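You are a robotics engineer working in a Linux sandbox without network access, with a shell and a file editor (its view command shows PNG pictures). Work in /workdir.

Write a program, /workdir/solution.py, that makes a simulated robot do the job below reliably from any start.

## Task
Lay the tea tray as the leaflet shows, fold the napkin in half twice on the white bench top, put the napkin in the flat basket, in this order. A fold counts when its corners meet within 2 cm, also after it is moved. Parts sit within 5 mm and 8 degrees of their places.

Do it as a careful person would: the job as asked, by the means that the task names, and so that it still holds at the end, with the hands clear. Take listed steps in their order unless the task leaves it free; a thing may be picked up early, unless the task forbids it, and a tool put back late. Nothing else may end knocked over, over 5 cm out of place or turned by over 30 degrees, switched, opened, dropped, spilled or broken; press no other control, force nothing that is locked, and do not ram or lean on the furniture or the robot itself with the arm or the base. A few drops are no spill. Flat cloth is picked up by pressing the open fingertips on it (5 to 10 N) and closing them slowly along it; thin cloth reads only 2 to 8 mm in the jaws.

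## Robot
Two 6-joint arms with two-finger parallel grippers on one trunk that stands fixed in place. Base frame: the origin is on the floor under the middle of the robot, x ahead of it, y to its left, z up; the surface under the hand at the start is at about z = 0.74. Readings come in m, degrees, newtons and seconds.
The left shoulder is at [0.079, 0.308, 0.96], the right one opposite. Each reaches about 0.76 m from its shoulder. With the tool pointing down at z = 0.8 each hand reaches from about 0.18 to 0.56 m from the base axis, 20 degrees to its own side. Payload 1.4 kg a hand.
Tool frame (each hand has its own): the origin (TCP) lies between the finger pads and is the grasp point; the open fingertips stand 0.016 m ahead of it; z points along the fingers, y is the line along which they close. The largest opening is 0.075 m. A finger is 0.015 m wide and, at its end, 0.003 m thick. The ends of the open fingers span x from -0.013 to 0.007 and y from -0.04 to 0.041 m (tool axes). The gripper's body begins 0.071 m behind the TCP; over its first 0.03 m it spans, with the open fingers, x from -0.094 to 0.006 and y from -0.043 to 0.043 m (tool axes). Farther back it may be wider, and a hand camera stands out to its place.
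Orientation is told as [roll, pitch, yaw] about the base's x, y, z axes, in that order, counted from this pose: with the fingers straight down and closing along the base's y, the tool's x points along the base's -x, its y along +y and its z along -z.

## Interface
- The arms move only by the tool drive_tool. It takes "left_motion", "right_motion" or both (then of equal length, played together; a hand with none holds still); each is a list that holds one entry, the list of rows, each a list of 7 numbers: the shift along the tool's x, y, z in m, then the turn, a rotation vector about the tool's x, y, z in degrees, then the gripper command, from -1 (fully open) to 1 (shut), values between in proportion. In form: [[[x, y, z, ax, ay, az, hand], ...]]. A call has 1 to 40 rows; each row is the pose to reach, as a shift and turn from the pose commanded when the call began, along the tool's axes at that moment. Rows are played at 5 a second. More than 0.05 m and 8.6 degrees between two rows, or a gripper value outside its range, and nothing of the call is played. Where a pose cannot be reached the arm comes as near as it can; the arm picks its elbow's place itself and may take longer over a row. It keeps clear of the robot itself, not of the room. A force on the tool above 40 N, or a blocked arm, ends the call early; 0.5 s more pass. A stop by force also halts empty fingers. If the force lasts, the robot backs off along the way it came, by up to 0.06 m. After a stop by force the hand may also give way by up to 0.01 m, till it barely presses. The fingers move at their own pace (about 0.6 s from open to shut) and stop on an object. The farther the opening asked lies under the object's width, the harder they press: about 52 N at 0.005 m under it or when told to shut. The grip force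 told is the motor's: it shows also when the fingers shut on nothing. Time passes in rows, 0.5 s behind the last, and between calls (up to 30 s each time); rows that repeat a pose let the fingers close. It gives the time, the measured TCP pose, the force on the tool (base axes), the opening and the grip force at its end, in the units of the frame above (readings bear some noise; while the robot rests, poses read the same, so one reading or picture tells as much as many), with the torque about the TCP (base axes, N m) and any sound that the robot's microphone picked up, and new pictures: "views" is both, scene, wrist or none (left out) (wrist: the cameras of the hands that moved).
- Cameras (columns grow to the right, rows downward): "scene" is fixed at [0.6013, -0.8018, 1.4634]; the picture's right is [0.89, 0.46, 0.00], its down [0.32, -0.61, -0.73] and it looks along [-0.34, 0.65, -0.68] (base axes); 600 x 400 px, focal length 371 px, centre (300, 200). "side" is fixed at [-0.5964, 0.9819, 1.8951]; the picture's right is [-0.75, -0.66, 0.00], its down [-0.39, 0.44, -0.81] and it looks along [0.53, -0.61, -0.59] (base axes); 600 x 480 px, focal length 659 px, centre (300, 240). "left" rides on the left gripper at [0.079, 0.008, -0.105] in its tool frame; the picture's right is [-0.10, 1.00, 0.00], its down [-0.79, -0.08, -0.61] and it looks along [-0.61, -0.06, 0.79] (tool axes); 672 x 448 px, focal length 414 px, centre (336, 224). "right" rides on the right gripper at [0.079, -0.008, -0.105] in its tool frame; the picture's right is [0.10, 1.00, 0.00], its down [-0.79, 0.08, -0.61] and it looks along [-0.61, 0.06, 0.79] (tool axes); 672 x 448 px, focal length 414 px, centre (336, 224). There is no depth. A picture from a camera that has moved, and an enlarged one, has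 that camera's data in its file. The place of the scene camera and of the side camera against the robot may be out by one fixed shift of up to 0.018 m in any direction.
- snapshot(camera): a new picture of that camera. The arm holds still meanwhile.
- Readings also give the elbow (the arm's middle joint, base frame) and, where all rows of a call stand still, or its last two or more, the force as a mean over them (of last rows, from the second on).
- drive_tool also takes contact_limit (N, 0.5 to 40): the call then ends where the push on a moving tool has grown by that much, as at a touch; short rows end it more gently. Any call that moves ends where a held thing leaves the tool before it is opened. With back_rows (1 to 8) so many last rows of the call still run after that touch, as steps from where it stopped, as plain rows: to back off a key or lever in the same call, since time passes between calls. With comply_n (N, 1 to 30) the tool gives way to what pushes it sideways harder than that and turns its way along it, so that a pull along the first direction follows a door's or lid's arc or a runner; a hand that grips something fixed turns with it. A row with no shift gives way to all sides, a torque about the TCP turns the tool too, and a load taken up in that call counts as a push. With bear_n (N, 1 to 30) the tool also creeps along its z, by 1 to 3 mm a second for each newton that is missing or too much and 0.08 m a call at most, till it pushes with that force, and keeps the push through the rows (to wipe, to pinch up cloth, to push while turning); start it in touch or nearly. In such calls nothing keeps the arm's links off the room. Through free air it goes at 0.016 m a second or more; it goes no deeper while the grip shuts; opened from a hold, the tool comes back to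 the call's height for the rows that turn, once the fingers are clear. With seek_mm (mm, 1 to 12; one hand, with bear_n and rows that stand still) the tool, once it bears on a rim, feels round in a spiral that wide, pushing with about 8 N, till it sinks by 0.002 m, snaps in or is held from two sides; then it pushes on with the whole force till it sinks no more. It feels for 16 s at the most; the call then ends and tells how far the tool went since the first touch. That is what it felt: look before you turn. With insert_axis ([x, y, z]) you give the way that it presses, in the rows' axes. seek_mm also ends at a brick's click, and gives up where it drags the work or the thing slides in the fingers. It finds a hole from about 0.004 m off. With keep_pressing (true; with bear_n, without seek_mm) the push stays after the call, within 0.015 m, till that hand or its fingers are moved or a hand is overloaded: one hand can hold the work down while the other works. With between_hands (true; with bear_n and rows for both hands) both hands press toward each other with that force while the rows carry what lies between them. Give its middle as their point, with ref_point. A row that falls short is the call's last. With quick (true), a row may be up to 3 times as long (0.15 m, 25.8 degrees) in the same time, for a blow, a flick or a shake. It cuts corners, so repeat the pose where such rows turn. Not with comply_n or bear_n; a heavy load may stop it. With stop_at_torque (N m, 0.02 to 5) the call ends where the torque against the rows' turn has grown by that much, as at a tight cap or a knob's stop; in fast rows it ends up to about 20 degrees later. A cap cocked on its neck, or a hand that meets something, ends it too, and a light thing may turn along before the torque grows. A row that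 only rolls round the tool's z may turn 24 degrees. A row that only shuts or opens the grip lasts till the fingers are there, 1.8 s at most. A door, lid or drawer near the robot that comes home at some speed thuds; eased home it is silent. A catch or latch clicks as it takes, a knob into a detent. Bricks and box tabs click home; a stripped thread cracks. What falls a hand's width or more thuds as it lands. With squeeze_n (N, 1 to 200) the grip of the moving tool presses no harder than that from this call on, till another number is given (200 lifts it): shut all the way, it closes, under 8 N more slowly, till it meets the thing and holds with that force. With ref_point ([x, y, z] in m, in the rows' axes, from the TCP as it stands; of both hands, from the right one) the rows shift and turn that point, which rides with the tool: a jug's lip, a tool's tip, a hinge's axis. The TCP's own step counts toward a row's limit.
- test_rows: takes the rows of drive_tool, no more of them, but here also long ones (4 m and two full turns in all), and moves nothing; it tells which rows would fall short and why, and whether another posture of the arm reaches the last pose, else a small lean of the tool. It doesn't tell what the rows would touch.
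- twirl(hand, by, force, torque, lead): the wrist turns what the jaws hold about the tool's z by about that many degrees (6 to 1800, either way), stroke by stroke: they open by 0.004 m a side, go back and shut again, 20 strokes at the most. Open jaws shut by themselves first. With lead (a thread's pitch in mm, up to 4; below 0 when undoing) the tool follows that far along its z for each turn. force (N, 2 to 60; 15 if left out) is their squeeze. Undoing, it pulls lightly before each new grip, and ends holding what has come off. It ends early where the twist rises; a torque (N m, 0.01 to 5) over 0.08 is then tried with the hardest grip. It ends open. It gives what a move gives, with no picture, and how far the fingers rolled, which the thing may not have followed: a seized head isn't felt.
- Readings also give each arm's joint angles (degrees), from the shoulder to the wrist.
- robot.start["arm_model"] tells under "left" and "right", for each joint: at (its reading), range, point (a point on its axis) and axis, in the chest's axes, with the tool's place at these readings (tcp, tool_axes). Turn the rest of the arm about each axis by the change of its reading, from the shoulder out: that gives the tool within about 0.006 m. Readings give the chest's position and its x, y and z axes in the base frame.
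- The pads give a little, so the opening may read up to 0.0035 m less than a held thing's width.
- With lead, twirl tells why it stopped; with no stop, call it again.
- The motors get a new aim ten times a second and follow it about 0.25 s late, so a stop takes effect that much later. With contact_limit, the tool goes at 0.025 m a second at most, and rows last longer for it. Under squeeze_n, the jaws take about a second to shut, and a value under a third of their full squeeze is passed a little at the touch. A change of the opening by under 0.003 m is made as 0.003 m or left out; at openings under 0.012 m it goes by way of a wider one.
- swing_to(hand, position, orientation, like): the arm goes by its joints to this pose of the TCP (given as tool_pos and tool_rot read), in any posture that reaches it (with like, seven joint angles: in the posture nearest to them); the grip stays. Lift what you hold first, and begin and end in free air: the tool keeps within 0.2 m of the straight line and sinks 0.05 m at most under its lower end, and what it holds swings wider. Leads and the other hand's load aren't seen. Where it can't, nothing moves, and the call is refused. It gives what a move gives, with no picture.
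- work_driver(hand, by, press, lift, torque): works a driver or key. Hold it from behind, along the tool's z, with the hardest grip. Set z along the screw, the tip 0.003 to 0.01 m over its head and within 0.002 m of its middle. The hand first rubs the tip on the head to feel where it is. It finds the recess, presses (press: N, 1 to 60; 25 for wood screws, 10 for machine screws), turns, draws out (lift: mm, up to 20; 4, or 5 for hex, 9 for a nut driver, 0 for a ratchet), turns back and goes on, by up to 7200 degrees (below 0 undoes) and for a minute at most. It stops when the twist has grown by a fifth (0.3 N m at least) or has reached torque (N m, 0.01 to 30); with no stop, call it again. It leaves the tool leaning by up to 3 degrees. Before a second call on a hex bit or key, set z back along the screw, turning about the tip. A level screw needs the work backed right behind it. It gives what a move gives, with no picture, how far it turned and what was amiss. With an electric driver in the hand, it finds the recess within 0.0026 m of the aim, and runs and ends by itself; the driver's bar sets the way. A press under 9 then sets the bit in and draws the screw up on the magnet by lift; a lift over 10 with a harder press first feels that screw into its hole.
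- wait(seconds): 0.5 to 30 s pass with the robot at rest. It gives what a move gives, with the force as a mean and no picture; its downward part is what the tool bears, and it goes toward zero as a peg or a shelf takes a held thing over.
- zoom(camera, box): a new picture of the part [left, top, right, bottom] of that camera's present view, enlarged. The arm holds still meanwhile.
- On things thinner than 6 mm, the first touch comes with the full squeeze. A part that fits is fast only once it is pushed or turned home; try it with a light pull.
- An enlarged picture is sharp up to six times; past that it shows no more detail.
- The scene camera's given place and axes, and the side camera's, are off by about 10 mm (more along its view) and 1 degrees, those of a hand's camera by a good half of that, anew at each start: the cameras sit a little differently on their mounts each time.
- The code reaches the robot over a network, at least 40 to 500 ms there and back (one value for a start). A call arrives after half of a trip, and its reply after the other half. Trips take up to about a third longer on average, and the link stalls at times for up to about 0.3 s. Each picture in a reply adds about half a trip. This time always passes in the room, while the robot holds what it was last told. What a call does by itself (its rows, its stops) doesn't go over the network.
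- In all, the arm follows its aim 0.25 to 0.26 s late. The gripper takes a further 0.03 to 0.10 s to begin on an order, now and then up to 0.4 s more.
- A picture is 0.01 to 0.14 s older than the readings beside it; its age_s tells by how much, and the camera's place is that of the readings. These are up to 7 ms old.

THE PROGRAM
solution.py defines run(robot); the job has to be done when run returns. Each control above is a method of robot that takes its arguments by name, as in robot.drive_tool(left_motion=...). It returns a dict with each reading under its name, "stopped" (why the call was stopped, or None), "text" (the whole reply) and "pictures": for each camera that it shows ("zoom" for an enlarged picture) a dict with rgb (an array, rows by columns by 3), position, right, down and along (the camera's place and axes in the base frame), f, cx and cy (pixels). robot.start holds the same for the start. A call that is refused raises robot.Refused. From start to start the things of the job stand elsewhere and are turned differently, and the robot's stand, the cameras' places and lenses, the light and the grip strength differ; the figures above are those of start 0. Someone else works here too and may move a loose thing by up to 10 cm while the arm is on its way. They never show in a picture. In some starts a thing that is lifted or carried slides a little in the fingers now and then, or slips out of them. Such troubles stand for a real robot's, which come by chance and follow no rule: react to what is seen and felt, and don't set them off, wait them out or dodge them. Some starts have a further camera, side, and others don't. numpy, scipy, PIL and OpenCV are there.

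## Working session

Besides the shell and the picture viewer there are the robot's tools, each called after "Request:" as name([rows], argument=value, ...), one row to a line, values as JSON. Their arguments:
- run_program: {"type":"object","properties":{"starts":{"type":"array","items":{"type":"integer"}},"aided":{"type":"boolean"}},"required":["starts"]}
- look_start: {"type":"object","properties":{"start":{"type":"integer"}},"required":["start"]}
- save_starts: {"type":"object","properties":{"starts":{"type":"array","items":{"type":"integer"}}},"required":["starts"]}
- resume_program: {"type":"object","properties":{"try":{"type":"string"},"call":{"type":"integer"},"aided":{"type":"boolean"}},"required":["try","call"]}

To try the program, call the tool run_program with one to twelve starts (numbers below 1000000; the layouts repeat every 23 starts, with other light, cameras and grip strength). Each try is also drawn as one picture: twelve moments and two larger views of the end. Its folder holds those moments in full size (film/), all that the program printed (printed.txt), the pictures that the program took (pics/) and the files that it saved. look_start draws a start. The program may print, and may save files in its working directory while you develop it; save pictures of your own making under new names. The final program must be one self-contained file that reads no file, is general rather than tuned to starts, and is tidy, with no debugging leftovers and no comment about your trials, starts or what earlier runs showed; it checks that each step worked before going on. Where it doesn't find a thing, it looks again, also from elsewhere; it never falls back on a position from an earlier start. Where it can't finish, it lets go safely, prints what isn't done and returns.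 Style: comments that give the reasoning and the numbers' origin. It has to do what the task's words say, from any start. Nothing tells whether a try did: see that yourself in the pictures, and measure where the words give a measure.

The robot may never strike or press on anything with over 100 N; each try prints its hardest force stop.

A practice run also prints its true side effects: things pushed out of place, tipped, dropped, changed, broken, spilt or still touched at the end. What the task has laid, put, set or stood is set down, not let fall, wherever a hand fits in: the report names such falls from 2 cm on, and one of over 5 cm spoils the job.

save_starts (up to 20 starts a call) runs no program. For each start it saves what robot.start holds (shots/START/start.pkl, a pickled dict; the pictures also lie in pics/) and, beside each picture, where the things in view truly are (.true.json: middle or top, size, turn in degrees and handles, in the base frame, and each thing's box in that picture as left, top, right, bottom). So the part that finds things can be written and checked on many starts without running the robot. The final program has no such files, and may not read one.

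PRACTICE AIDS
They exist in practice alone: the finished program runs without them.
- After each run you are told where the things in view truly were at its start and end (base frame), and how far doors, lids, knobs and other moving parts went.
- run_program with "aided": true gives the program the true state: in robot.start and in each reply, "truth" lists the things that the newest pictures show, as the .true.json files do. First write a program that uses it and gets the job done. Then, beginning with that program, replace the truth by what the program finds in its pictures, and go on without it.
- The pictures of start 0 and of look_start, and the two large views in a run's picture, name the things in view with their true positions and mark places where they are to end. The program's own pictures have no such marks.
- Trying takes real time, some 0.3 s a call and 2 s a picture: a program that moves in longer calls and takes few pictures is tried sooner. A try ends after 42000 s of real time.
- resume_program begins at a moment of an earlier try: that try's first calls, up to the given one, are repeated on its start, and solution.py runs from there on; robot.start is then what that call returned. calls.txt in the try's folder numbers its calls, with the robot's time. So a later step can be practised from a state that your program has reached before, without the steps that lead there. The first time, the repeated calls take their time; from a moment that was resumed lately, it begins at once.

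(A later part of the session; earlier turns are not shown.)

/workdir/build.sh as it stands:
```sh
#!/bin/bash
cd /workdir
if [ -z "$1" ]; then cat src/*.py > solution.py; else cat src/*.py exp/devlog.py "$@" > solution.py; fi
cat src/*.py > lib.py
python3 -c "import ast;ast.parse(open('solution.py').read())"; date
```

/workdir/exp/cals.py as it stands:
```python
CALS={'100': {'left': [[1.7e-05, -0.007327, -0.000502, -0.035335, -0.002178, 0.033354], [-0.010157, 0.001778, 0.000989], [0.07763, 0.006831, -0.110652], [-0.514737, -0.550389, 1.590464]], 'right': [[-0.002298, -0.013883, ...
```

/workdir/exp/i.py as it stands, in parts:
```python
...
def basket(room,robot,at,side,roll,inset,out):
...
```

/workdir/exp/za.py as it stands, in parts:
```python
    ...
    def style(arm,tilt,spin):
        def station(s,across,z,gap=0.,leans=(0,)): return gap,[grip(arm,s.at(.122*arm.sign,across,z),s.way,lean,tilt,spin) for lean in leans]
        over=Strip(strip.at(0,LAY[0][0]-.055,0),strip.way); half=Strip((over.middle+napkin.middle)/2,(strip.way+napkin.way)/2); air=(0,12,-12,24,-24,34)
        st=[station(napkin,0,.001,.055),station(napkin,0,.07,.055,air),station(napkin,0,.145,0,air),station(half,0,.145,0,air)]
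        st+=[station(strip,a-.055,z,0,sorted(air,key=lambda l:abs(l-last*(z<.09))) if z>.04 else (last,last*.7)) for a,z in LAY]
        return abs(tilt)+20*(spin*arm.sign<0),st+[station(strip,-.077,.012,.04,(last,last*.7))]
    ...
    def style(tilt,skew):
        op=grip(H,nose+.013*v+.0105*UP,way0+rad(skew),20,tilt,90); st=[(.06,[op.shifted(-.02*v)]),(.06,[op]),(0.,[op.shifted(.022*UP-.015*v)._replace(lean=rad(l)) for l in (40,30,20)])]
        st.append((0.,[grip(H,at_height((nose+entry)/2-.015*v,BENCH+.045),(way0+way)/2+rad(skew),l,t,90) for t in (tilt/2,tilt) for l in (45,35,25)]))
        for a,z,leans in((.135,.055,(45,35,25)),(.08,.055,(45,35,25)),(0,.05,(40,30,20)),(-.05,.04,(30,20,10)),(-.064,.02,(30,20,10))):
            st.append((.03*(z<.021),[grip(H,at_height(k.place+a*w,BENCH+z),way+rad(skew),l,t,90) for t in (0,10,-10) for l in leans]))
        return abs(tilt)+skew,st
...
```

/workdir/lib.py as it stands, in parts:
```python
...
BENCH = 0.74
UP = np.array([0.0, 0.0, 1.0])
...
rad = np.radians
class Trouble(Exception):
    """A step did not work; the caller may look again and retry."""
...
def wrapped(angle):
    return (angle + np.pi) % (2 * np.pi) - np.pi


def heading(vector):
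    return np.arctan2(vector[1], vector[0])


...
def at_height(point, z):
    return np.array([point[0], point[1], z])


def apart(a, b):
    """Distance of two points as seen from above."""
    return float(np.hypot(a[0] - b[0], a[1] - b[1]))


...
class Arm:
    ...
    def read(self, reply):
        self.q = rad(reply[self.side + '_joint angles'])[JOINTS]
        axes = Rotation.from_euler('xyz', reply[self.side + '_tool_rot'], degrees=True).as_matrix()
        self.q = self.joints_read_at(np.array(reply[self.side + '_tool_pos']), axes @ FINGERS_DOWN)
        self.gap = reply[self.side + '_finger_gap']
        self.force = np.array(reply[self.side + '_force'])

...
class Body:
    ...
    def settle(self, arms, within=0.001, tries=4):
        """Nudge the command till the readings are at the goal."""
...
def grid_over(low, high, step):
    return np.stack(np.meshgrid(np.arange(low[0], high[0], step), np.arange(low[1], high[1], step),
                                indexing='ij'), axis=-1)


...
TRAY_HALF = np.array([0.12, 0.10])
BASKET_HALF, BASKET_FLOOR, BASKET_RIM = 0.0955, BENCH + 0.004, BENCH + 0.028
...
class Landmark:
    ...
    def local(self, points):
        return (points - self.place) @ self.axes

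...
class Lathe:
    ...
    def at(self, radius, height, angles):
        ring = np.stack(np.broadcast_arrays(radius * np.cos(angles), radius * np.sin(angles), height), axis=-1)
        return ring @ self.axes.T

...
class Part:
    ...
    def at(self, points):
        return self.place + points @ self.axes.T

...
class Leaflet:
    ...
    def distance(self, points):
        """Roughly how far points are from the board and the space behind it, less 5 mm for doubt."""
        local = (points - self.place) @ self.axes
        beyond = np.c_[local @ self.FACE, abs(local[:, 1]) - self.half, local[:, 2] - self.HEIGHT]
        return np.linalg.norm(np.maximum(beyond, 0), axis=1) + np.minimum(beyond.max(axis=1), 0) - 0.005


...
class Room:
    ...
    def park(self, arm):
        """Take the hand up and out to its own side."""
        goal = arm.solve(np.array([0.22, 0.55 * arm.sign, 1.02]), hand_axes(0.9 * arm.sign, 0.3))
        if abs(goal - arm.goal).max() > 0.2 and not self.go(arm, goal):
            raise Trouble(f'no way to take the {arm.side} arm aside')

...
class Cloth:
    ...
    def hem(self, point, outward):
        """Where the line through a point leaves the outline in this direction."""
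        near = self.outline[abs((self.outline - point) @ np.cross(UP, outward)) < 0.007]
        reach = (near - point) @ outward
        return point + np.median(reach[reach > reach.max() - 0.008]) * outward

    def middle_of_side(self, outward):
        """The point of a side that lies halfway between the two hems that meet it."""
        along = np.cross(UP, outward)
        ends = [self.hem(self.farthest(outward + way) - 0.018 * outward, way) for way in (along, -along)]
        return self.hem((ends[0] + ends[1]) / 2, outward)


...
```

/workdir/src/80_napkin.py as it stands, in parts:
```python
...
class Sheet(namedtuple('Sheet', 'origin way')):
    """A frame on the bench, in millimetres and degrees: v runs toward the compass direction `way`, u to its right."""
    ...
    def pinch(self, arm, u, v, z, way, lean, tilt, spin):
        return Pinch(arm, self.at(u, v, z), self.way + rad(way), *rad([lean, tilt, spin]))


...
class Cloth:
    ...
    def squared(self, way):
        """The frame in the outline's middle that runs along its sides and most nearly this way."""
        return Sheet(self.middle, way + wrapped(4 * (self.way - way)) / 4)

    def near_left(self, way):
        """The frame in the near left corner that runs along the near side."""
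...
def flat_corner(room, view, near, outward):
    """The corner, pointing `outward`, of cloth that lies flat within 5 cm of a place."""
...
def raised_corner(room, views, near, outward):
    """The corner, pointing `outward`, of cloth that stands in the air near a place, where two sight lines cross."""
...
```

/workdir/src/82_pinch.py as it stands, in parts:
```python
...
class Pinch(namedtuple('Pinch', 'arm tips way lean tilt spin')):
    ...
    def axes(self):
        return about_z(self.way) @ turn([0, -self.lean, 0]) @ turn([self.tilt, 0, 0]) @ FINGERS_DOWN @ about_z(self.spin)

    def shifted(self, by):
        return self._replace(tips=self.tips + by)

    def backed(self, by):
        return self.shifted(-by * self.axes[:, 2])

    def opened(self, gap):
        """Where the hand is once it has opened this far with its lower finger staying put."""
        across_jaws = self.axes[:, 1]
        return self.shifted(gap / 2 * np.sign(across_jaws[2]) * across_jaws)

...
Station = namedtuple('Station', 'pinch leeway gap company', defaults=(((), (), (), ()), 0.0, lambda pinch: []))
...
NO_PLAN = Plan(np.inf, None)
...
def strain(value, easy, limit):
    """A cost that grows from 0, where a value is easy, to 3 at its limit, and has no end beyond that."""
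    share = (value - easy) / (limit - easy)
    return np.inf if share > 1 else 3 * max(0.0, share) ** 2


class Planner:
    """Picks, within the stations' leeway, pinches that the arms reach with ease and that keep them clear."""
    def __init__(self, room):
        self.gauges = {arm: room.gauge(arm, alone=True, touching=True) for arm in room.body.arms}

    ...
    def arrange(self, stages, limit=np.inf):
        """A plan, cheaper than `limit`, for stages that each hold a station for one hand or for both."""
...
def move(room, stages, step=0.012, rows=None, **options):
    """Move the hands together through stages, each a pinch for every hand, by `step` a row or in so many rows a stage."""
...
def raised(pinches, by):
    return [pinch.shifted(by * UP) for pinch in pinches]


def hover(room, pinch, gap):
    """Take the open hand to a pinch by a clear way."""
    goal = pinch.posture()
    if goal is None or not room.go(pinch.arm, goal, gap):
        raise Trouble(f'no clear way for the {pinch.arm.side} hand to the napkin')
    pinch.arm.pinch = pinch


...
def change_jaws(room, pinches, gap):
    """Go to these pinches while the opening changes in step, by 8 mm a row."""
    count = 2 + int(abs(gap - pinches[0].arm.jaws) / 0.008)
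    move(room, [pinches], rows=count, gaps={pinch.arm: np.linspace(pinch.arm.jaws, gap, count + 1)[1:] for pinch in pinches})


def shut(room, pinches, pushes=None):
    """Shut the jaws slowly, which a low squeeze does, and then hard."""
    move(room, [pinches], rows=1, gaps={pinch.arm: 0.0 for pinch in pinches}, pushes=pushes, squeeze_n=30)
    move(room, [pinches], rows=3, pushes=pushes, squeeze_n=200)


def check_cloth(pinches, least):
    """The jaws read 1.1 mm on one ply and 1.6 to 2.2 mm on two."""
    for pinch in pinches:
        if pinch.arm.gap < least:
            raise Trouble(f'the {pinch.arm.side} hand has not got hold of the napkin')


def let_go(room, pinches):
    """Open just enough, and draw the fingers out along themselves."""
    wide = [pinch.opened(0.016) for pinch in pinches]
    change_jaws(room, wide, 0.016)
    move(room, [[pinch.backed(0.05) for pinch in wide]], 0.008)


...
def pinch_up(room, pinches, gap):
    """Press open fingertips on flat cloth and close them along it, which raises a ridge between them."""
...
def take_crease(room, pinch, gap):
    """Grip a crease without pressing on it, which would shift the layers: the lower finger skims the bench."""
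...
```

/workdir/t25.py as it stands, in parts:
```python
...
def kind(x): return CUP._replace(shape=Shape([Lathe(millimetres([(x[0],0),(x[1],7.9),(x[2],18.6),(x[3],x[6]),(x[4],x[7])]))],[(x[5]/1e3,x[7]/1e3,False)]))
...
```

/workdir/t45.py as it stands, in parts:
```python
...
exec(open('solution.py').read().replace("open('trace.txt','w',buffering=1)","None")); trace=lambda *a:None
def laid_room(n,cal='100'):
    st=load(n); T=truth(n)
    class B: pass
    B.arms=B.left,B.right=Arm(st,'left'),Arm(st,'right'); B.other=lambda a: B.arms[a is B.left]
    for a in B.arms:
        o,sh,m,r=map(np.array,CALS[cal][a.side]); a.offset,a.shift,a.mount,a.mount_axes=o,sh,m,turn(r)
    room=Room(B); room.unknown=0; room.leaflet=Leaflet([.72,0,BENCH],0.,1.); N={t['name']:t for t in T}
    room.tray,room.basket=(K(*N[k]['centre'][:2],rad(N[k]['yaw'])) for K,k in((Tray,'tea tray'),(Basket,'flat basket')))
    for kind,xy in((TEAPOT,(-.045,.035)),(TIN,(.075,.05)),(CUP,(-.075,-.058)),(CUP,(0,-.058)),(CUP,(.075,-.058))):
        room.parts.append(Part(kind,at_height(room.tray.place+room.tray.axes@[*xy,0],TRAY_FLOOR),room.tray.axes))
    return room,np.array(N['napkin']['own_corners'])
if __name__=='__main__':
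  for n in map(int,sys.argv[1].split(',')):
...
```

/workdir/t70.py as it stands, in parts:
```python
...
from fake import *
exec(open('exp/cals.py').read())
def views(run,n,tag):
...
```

```bash
cd /workdir && cat > src/85_folds.py <<'E'
# ---------------------------------------------------------------- folding the napkin
#
# The napkin is 304 mm square and limp. A flap that is turned over springs back and drags its layers apart,
# so both folds are draped: the cloth is lifted till it hangs and is then laid down in the wanted shape.
# The tables give fingertip places in mm in a Sheet, and way, lean, tilt and spin in degrees.

def free_space(room, sheet, us, vs):
    """The least distance of a rectangle of the bench from everything that stands on it."""
    points = sheet.at(*np.moveaxis(grid_over(*np.transpose([us, vs]), 10).reshape(-1, 2, 1), 1, 0))
    gaps = [(abs(thing.local(points)[:, :2]) - half).max(axis=1) for thing, half in ((room.tray, TRAY_HALF), (room.basket, BASKET_HALF))]
    gaps += [np.linalg.norm((points - part.place)[:, :2], axis=1) - part.kind.shape.radius for part in room.parts]
    return np.min(gaps + [room.leaflet.distance(points)])


def best_sheet(candidates, planners):
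    """Of (cost, sheet) candidates the sheet that is cheapest with its plans, each made by planner(sheet, limit)."""
    best, least = None, np.inf
    for cost, sheet in sorted(candidates, key=lambda candidate: candidate[0]):
        for planner in planners:
            cost += planner(sheet, least - cost).cost if cost < least else 0
        if cost < least:
            best, least = sheet, cost
    if not best:
        raise Trouble('there is no room on the bench to fold the napkin in')
    trace('SHEET', best.origin, round(np.degrees(best.way)), round(least, 1))
    return best


def sheets(xs, ys, ways):
    return [Sheet(np.array([x, y, BENCH]), rad(way)) for x, y, way in product(xs, ys, ways)]


# First fold: both hands pinch the centre line, so that the halves hang down equally, and draw it toward the
# robot till the napkin lies behind it as a strip. Rows: v from the strip's crease, z, lean.
# The hems, 140 mm below the pinch, first graze the bench and so come to trail; a slack lay would tuck them under.
FIRST_LAY = [(223, 175, 0), (223, 145, 0), (213, 127, 0), (148, 120, 0), (108, 95, 15), (73, 60, 35), (40, 28, 38), (18, 6, 38)]
# With 55 mm between the fingertips the ridge is high enough to be held.
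RIDGE_GAP = 0.055


def first_stations(arm, line, half, strip, tilt, spin):
    def station(sheet, u, v, z, lean, leans, *more):
        return Station(sheet.pinch(arm, u - arm.sign * half, v, z, 0, lean, -tilt * np.sign(spin), spin), ((), leans, (), ()), *more)
    in_air = (12, -12, 24, -24, 34)
    return ([station(line, 0, 0, 0, -0.3, (), RIDGE_GAP, lambda pinch: raised([pinch], 0.05)), station(line, 0, 0, 175, 0, in_air)]
            + [station(strip, 152, v, z, lean, in_air if z > 90 else (-12,)) for v, z, lean in FIRST_LAY])


def plan_first_fold(planner, line, half, strip, limit=np.inf):
    """Each hand keeps one tilt throughout, since a change would twist the crease; it has its camera outside if it can."""
    hands, extra = [], 0.0
    for arm in planner.gauges:
        best, least, price = None, limit - extra, 0.0
        for tilt, side in sorted(product((0, 8, 16, 24, 32), (1, -1)), key=lambda style: style[0] - 10 * style[1]):
            stations, cost = first_stations(arm, line, half, strip, tilt, 90 * side * arm.sign), tilt / 8 + 1 - side
            total = cost + planner.arrange([[station] for station in stations], least - cost).cost
            if total < least:
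                best, least, price = stations, total, cost
        if not best:
            return NO_PLAN
        hands, extra = hands + [best], extra + price
    plan = planner.arrange(list(zip(*hands)), limit - extra)
    return plan._replace(cost=plan.cost + extra)


def first_fold(room, cloth):
    """Fold the flat napkin to a strip with its crease toward the robot; gives where that should lie."""
    square, planner = cloth.squared(0.0), Planner(room)
    left, right = cloth.middle_of_side(-square.u), cloth.middle_of_side(square.u)
    # The pinches sit 30 mm inside the side hems; farther in, the crease's ends would flare.
    line, half = Sheet((left + right) / 2, heading(right - left) + np.pi / 2), apart(left, right) * 500 - 30
    probe('flat', line, half)
    candidates = [(strain(free_space(room, sheet, (0, 305), (0, 235)), 0.035, 0.008), sheet)
                  for sheet in sheets(np.arange(0.28, 0.43, 0.02), line.origin[1] + np.arange(-0.06, 0.22, 0.02), range(0, 41, 8))]
    strip = best_sheet(candidates, [partial(plan_pick, planner), partial(plan_first_fold, planner, line, half)])
    stages = plan_first_fold(planner, line, half, strip).stages
    for arm in room.body.arms:
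        room.park(arm)
    pinch_up(room, stages[0], RIDGE_GAP)
    probe('pinched', line)
    move(room, [raised(stages[0], 0.012)], 0.004)
    move(room, stages[1:4], 0.014)
    move(room, stages[3:4], rows=6)
    move(room, stages[4:-1])
    move(room, stages[-1:], 0.008)
    probe('laid', strip)
    let_go(room, stages[-1])
    return strip


# Second fold, taking up: the right hand grips the crease at the strip's left end and lifts it, turning so
# that the end of the strip stands on edge like a fin. The left hand can then grip the fin's free corner,
# both its layers, by their faces.
CREASE_GAP, FIN_GAP = 0.04, 0.064
FIN_LIFT = [(28, 20, 45, 10, 35, -8, -65), (50, 43, 80, 25, 45, -5, -35), (68, 58, 96, 45, 45, 0, 0)]
# Where the fin's free corner hangs, and where the corner is to be in the left hand (tool axes, from the fingertips).
FIN_CORNER, BITE = (6, 157, 32), np.array([-0.031, 0.0, -0.012])
# Each hand's row while the strip hangs from both: v, z over the table's, way, lean, tilt, spin; and its leeway.
HANGING = {'left': ((122, 0, -90, 25, 0, -100), ((), (-10, 10, 20, 30), (12, 24), (-15,))),
           'right': ((18, -5, 5, 55, 0, 0), ((15, -15), (-10, 10), (), ()))}
HANG_HEIGHT = 305


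def hanging(room, sheet, u, z, twist=0):
    """Stations that hold the strip's end level. `twist` turns the right hand toward the way that the strip is drawn."""
    stations = []
    for arm in room.body.arms:
        (v, higher, way, lean, tilt, spin), leeway = HANGING[arm.side]
        stations.append(Station(sheet.pinch(arm, u, v, z + higher, way, lean, tilt, spin + twist * (arm.sign < 0)), leeway))
    return stations


def fin_company(pinch):
    """The two pinches from which the left hand looks at the corner, and the one from which it goes in."""
    return [pinch.backed(0.085).shifted(side * pinch.axes[:, 1]) for side in (-0.03, 0.03)] + [pinch.backed(0.04)]


def plan_pick(planner, strip, limit=np.inf):
    left, right = planner.gauges
    crease = Station(strip.pinch(right, 19, 13, 1, 0, 20, -10, -90), ((10,), (8,), (), ()), CREASE_GAP, partial(crease_company, CREASE_GAP))
    lifts = [Station(strip.pinch(right, *row), ((-15,), (10,), (), ())) for row in FIN_LIFT]
    corner = strip.pinch(left, *FIN_CORNER, -90, 35, 0, -130)
    grip = Station(corner.shifted(-corner.axes @ BITE), ((20,), (10, -10), (), ()), FIN_GAP, fin_company)
    rise = [Station(strip.pinch(left, 37, 128, 72, -90, 30, 0, -120), ((), (10, 20), (12, 24), ())),
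            Station(strip.pinch(right, 45, 25, 110, 25, 50, 0, 0), ((-15,), (-10,), (), ()))]
    return planner.arrange([[crease], [lifts[0]], [lifts[1]], [grip, lifts[2]], rise,
                            hanging(planner.room, strip, 40, 200), hanging(planner.room, strip, 20, HANG_HEIGHT)], limit)


def take_end(room, strip):
    """Take the strip by its left end with both hands and lift it till it hangs free."""
    left, right = room.body.arms
    stages = plan_pick(Planner(room), strip).stages
    if not stages:
        raise Trouble('the hands do not reach the end of the strip')
    room.park(left)
    take_crease(room, stages[0][0], CREASE_GAP)
    grip, fin = stages[3]
    move(room, stages[1:3] + [[fin]])
    room.body.settle([right], 0.002, 2)
    probe('fin', strip)
    views, looks = [], fin_company(grip)[:2]
    hover(room, looks[0], FIN_GAP)
    for look in looks:
        move(room, [[look]])
        room.body.settle([left], 0.002, 1)
        views.append(room.body.look(left))
    expected = strip.at(*FIN_CORNER)
    corner = raised_corner(room, views, expected, expected - fin.tips)
    corner = probe('corner', strip, corner, 2)
    if np.linalg.norm(corner - expected) > 0.045:
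        raise Trouble('the end of the strip has not come up')
    grip = grip.shifted(corner - grip.tips - grip.axes @ BITE)
    move(room, [[grip.backed(0.04)], [grip]], 0.008)
    room.body.settle([left], 0.0015, 2)
    change_jaws(room, [grip], 0.012)
    shut(room, [grip])
    check_cloth([grip], 0.0014)
    move(room, stages[4:], 0.014)
    probe('hang', strip)


# Second fold, laying: rows (u, z, twist) in a Sheet that has the strip's free end at u = 0. The end grazes the
# bench, is dragged a little so that it lies straight, and half of the strip is paid out behind it.
SECOND_LAY = [(-67, HANG_HEIGHT, 0), (-60, 280, 12), (-37, 266, 24), (28, 252, 40), (98, 240, 40), (143, 195, 40),
              (173, 150, 36), (160, 147, 32)]
# Then the held end goes back over the laid half, the jaws turning to lie flat: the left hand's row, the right one's.
FOLD_BACK = [((114, 122, 130, -86, 32, 0, -97), (114, 17, 127, 0, 55, 0, 0)),
             ((72, 122, 92, -82, 42, 0, -94), (76, 17, 93, 0, 52, 0, -38)),
             ((40, 122, 51, -77, 50, 0, -91), (45, 17, 56, 0, 48, 0, -68)),
             ((19, 122, 20, -75, 55, 0, -90), (24, 17, 28, 0, 45, 0, -85))]
BACK_LEEWAY = ((15, -15), (10, -10), (12, 24), ()), ((15,), (-10, -20), (), (20,))
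LOWER_CORNER = (0, 148)


def plan_lay(planner, spot, limit=np.inf):
    stages = [hanging(planner.room, spot, *row) for row in SECOND_LAY]
    stages += [[Station(spot.pinch(arm, *row), leeway) for arm, row, leeway in zip(planner.gauges, rows, BACK_LEEWAY)]
               for rows in FOLD_BACK]
    stages[-1][0] = stages[-1][0]._replace(gap=0.016, company=lambda pinch: [pinch.shifted(-0.012 * UP), pinch.backed(0.05)])
    stages[-1][1] = stages[-1][1]._replace(gap=0.02, company=lambda pinch: [pinch.shifted(-0.035 * spot.v)])
    return planner.arrange(stages, limit)


def lay_spot(room):
    """Where the second fold is best made: in easy reach, and so that the packet can be drawn into the basket."""
    planner = Planner(room)
    candidates = [(strain(free_space(room, sheet, (-50, 185), (-15, 170)), 0.035, 0.008) + detour(room, sheet), sheet)
                  for sheet in sheets(np.arange(0.28, 0.43, 0.02), room.basket.place[1] + np.arange(0.22, 0.46, 0.02), range(0, 41, 8))]
    return best_sheet(candidates, [partial(plan_lay, planner), partial(plan_stow, planner)])


def second_fold(room, strip, spot):
    """Fold the strip to a packet that has its open end at the spot and its crease on the right."""
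    left, right = room.body.arms
    stages = plan_lay(Planner(room), spot).stages
    take_end(room, strip)
    move(room, stages[:1], 0.012)
    move(room, stages[:1], rows=5)
    probe('over', spot)
    move(room, stages[1:5])
    probe('drawn', spot)
    move(room, stages[5:8])
    probe('apex', spot)
    # Halfway back the left hand's camera sees the lower corner, and the rest of the way is aimed at that.
    move(room, stages[8:10], 0.01)
    expected = spot.at(*LOWER_CORNER)
    # The corner that shows is the upper layer's, which ends up about 8 mm longer than the one under it.
    lower = flat_corner(room, room.body.look(left), expected, spot.v - spot.u) + 0.004 * spot.u
    lower = probe('lower', spot, lower, 0)
    move(room, [[pinch.shifted(lower - expected) for pinch in stage] for stage in stages[9:] + stages[-1:]], 0.008)
    probe('down', spot)
    change_jaws(room, [right.pinch.opened(0.016)], 0.02)
    move(room, [[right.pinch.shifted(0.006 * UP - 0.035 * spot.v)]], 0.008)
    last = left.pinch._replace(tips=at_height(lower - left.pinch.axes @ BITE, BENCH + 0.009))
    move(room, [[last]] * 2, 0.006)
    probe('low', spot)
    let_go(room, [last])
    move(room, [raised([left.pinch], 0.03)])
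    return Sheet(spot.origin + lower - expected, spot.way)


# ---------------------------------------------------------------- into the basket
#
# Hung from one pinch the packet would fall open. So it is drawn along the bench by its crease, which keeps
# the layers trailing in line, and over the basket's rim.

PACKET_GAP = 0.05
# Rows (v, z, lean) in the lane; the crease ends 77 mm past the middle, which is half the packet's length.
INTO_BASKET = [(135, 50, 40), (80, 52, 40), (0, 48, 35), (-50, 36, 28), (-64, 10, 25)]


def lane(room):
    """The frame in the basket's middle whose v leads out over its left side."""
    return Sheet(room.basket.place, np.pi / 2 + wrapped(4 * room.basket.yaw) / 4)


def detour(room, packet):
    """What it costs that the packet has too short a run to swing into the lane."""
    aside, run, _ = lane(room).local(packet.at(152, 74))
    return max(0, abs(aside) - 0.6 * (run - 135)) / 20


def plan_stow(planner, packet, limit=np.inf, crease=152):
    right, way_in = planner.room.body.right, lane(planner.room)
    grip = packet.pinch(right, crease - DEPTH, 74, 1, 90, 20, 0, 90)
    leeway = (), (-10, 10), (10, -10, -20), ()
    stations = [Station(grip, ((), (), (10, -10, -20), ()), PACKET_GAP, partial(crease_company, PACKET_GAP)),
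                Station(packet.pinch(right, crease - 5, 74, 22, 90, 35, 0, 90), leeway)]
    stations += [Station(way_in.pinch(right, 0, v, z, 0, lean, 0, 90), leeway, 0.016) for v, z, lean in INTO_BASKET]
    return planner.arrange([[station] for station in stations], limit)


DEPTH = 13


def stow(room, cloth, way):
    """Draw the packet into the basket."""
    packet = cloth.near_left(way)
    crease = packet.local(cloth.hem(packet.at(100, 74), packet.u))[0]
    probe('packet', packet, crease)
    stages = plan_stow(Planner(room), packet, crease=crease).stages
    if not stages:
        raise Trouble('the right hand does not reach the crease of the napkin')
    take_crease(room, stages[0][0], PACKET_GAP)
    probe('gripped', packet)
    move(room, stages[1:2], 0.008)
    move(room, stages[2:3], 0.01)
    probe('entry', lane(room))
    move(room, stages[3:-1])
    move(room, stages[-1:], 0.008)
    probe('in', lane(room))
    let_go(room, stages[-1])
E
python3 - <<'E'
p='/workdir/src/82_pinch.py'; s=open(p).read()
s=s.replace('''        self.gauges = {arm''','''        self.room = room
        self.gauges = {arm'''); open(p,'w').write(s)
E
cat > t71.py <<'E'
# planner over laid rooms
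import sys,time; from fake import *
exec(open('exp/cals.py').read())
def trace(*a): print(*[np.round(x,2) if isinstance(x,np.ndarray) else x for x in a[1:]],end=' | ')
import lib; lib.trace=trace; lib.probe=lambda *a:None
src=open('t45.py').read(); exec(src[src.index('def laid_room'):src.index('if __name__')])
BY={int(k)%23:k for k in CALS}
def devs(plan,idx): return [[np.degrees(p[2:]).round().astype(int).tolist() for p in plan.stages[i]] for i in idx]
for n in map(int,sys.argv[1].split(',')):
    room,C=laid_room(n,BY.get(n,'100')); t0=time.time(); print(n,end=' '); planner=Planner(room)
    left,right=(C[0]+C[3])/2,(C[1]+C[2])/2; line,half=Sheet((left+right)/2,heading(right-left)+np.pi/2),122
    try:
        strip=strip_spot(planner,line,half); print('pick %.1f f1 %.1f'%(plan_pick(planner,strip).cost,plan_first_fold(planner,line,half,strip).cost),'%ds'%(time.time()-t0),end=' ')
    except Trouble as e: print('NO STRIP',end=' ')
    t0=time.time()
    try:
        spot=lay_spot(room); print('lay %.1f stow %.1f detour %.1f'%(plan_lay(planner,spot).cost,plan_stow(planner,spot).cost,detour(room,spot)),lane(room).local(spot.at(152,74))[:2].round(),'%ds'%(time.time()-t0),end='')
    except Trouble as e: print('NO SPOT',end='')
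    print(flush=True)
E
python3 - <<'E'
p='/workdir/src/85_folds.py'; s=open(p).read()
a=s.index("    candidates = [(strain(free_space(room, sheet, (0, 305)"); b=s.index("    stages = plan_first_fold(planner, line, half, strip).stages")
body=s[a:b]
s=s[:a]+"    strip = strip_spot(planner, line, half)\n"+s[b:]
s=s.replace("def first_fold(room, cloth):","def strip_spot(planner, line, half):\n    \"\"\"Where the strip is best laid: in easy reach for both folds.\"\"\"\n"+body.replace("free_space(room","free_space(planner.room").replace("strip = best_sheet","return best_sheet")+"\n\ndef first_fold(room, cloth):")
open(p,'w').write(s)
E
./build.sh; timeout 500 python3 t71.py 0,9 > /tmp/a1 2>&1 & timeout 500 python3 t71.py 6,18 > /tmp/a2 2>&1; wait; cat /tmp/a1 /tmp/a2
```

```text
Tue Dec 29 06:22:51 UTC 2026
0 [ 0.28 -0.01  0.74] 16 13.5 | pick 1.6 f1 11.9 138s [ 0.3  -0.01  0.74] 16 17.6 | lay 14.2 stow 2.0 detour 0.8 [125. 317.] 96s
9 [ 0.3  -0.03  0.74] 8 31.0 | pick 9.3 f1 20.1 68s [ 0.32 -0.1   0.74] 16 28.6 | lay 23.2 stow 2.0 detour 3.5 [119. 219.] 121s
6 [0.3  0.16 0.74] 24 21.1 | pick 0.2 f1 18.1 42s [0.32 0.1  0.74] 24 4.4 | lay 1.4 stow 2.6 detour 0.5 [ 53. 207.] 55s
18 [ 0.32 -0.04  0.74] 16 29.6 | pick 8.3 f1 18.4 15s [ 0.32 -0.11  0.74] 24 18.7 | lay 16.7 stow 2.0 detour 0.0 [ 39. 219.] 65s
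```

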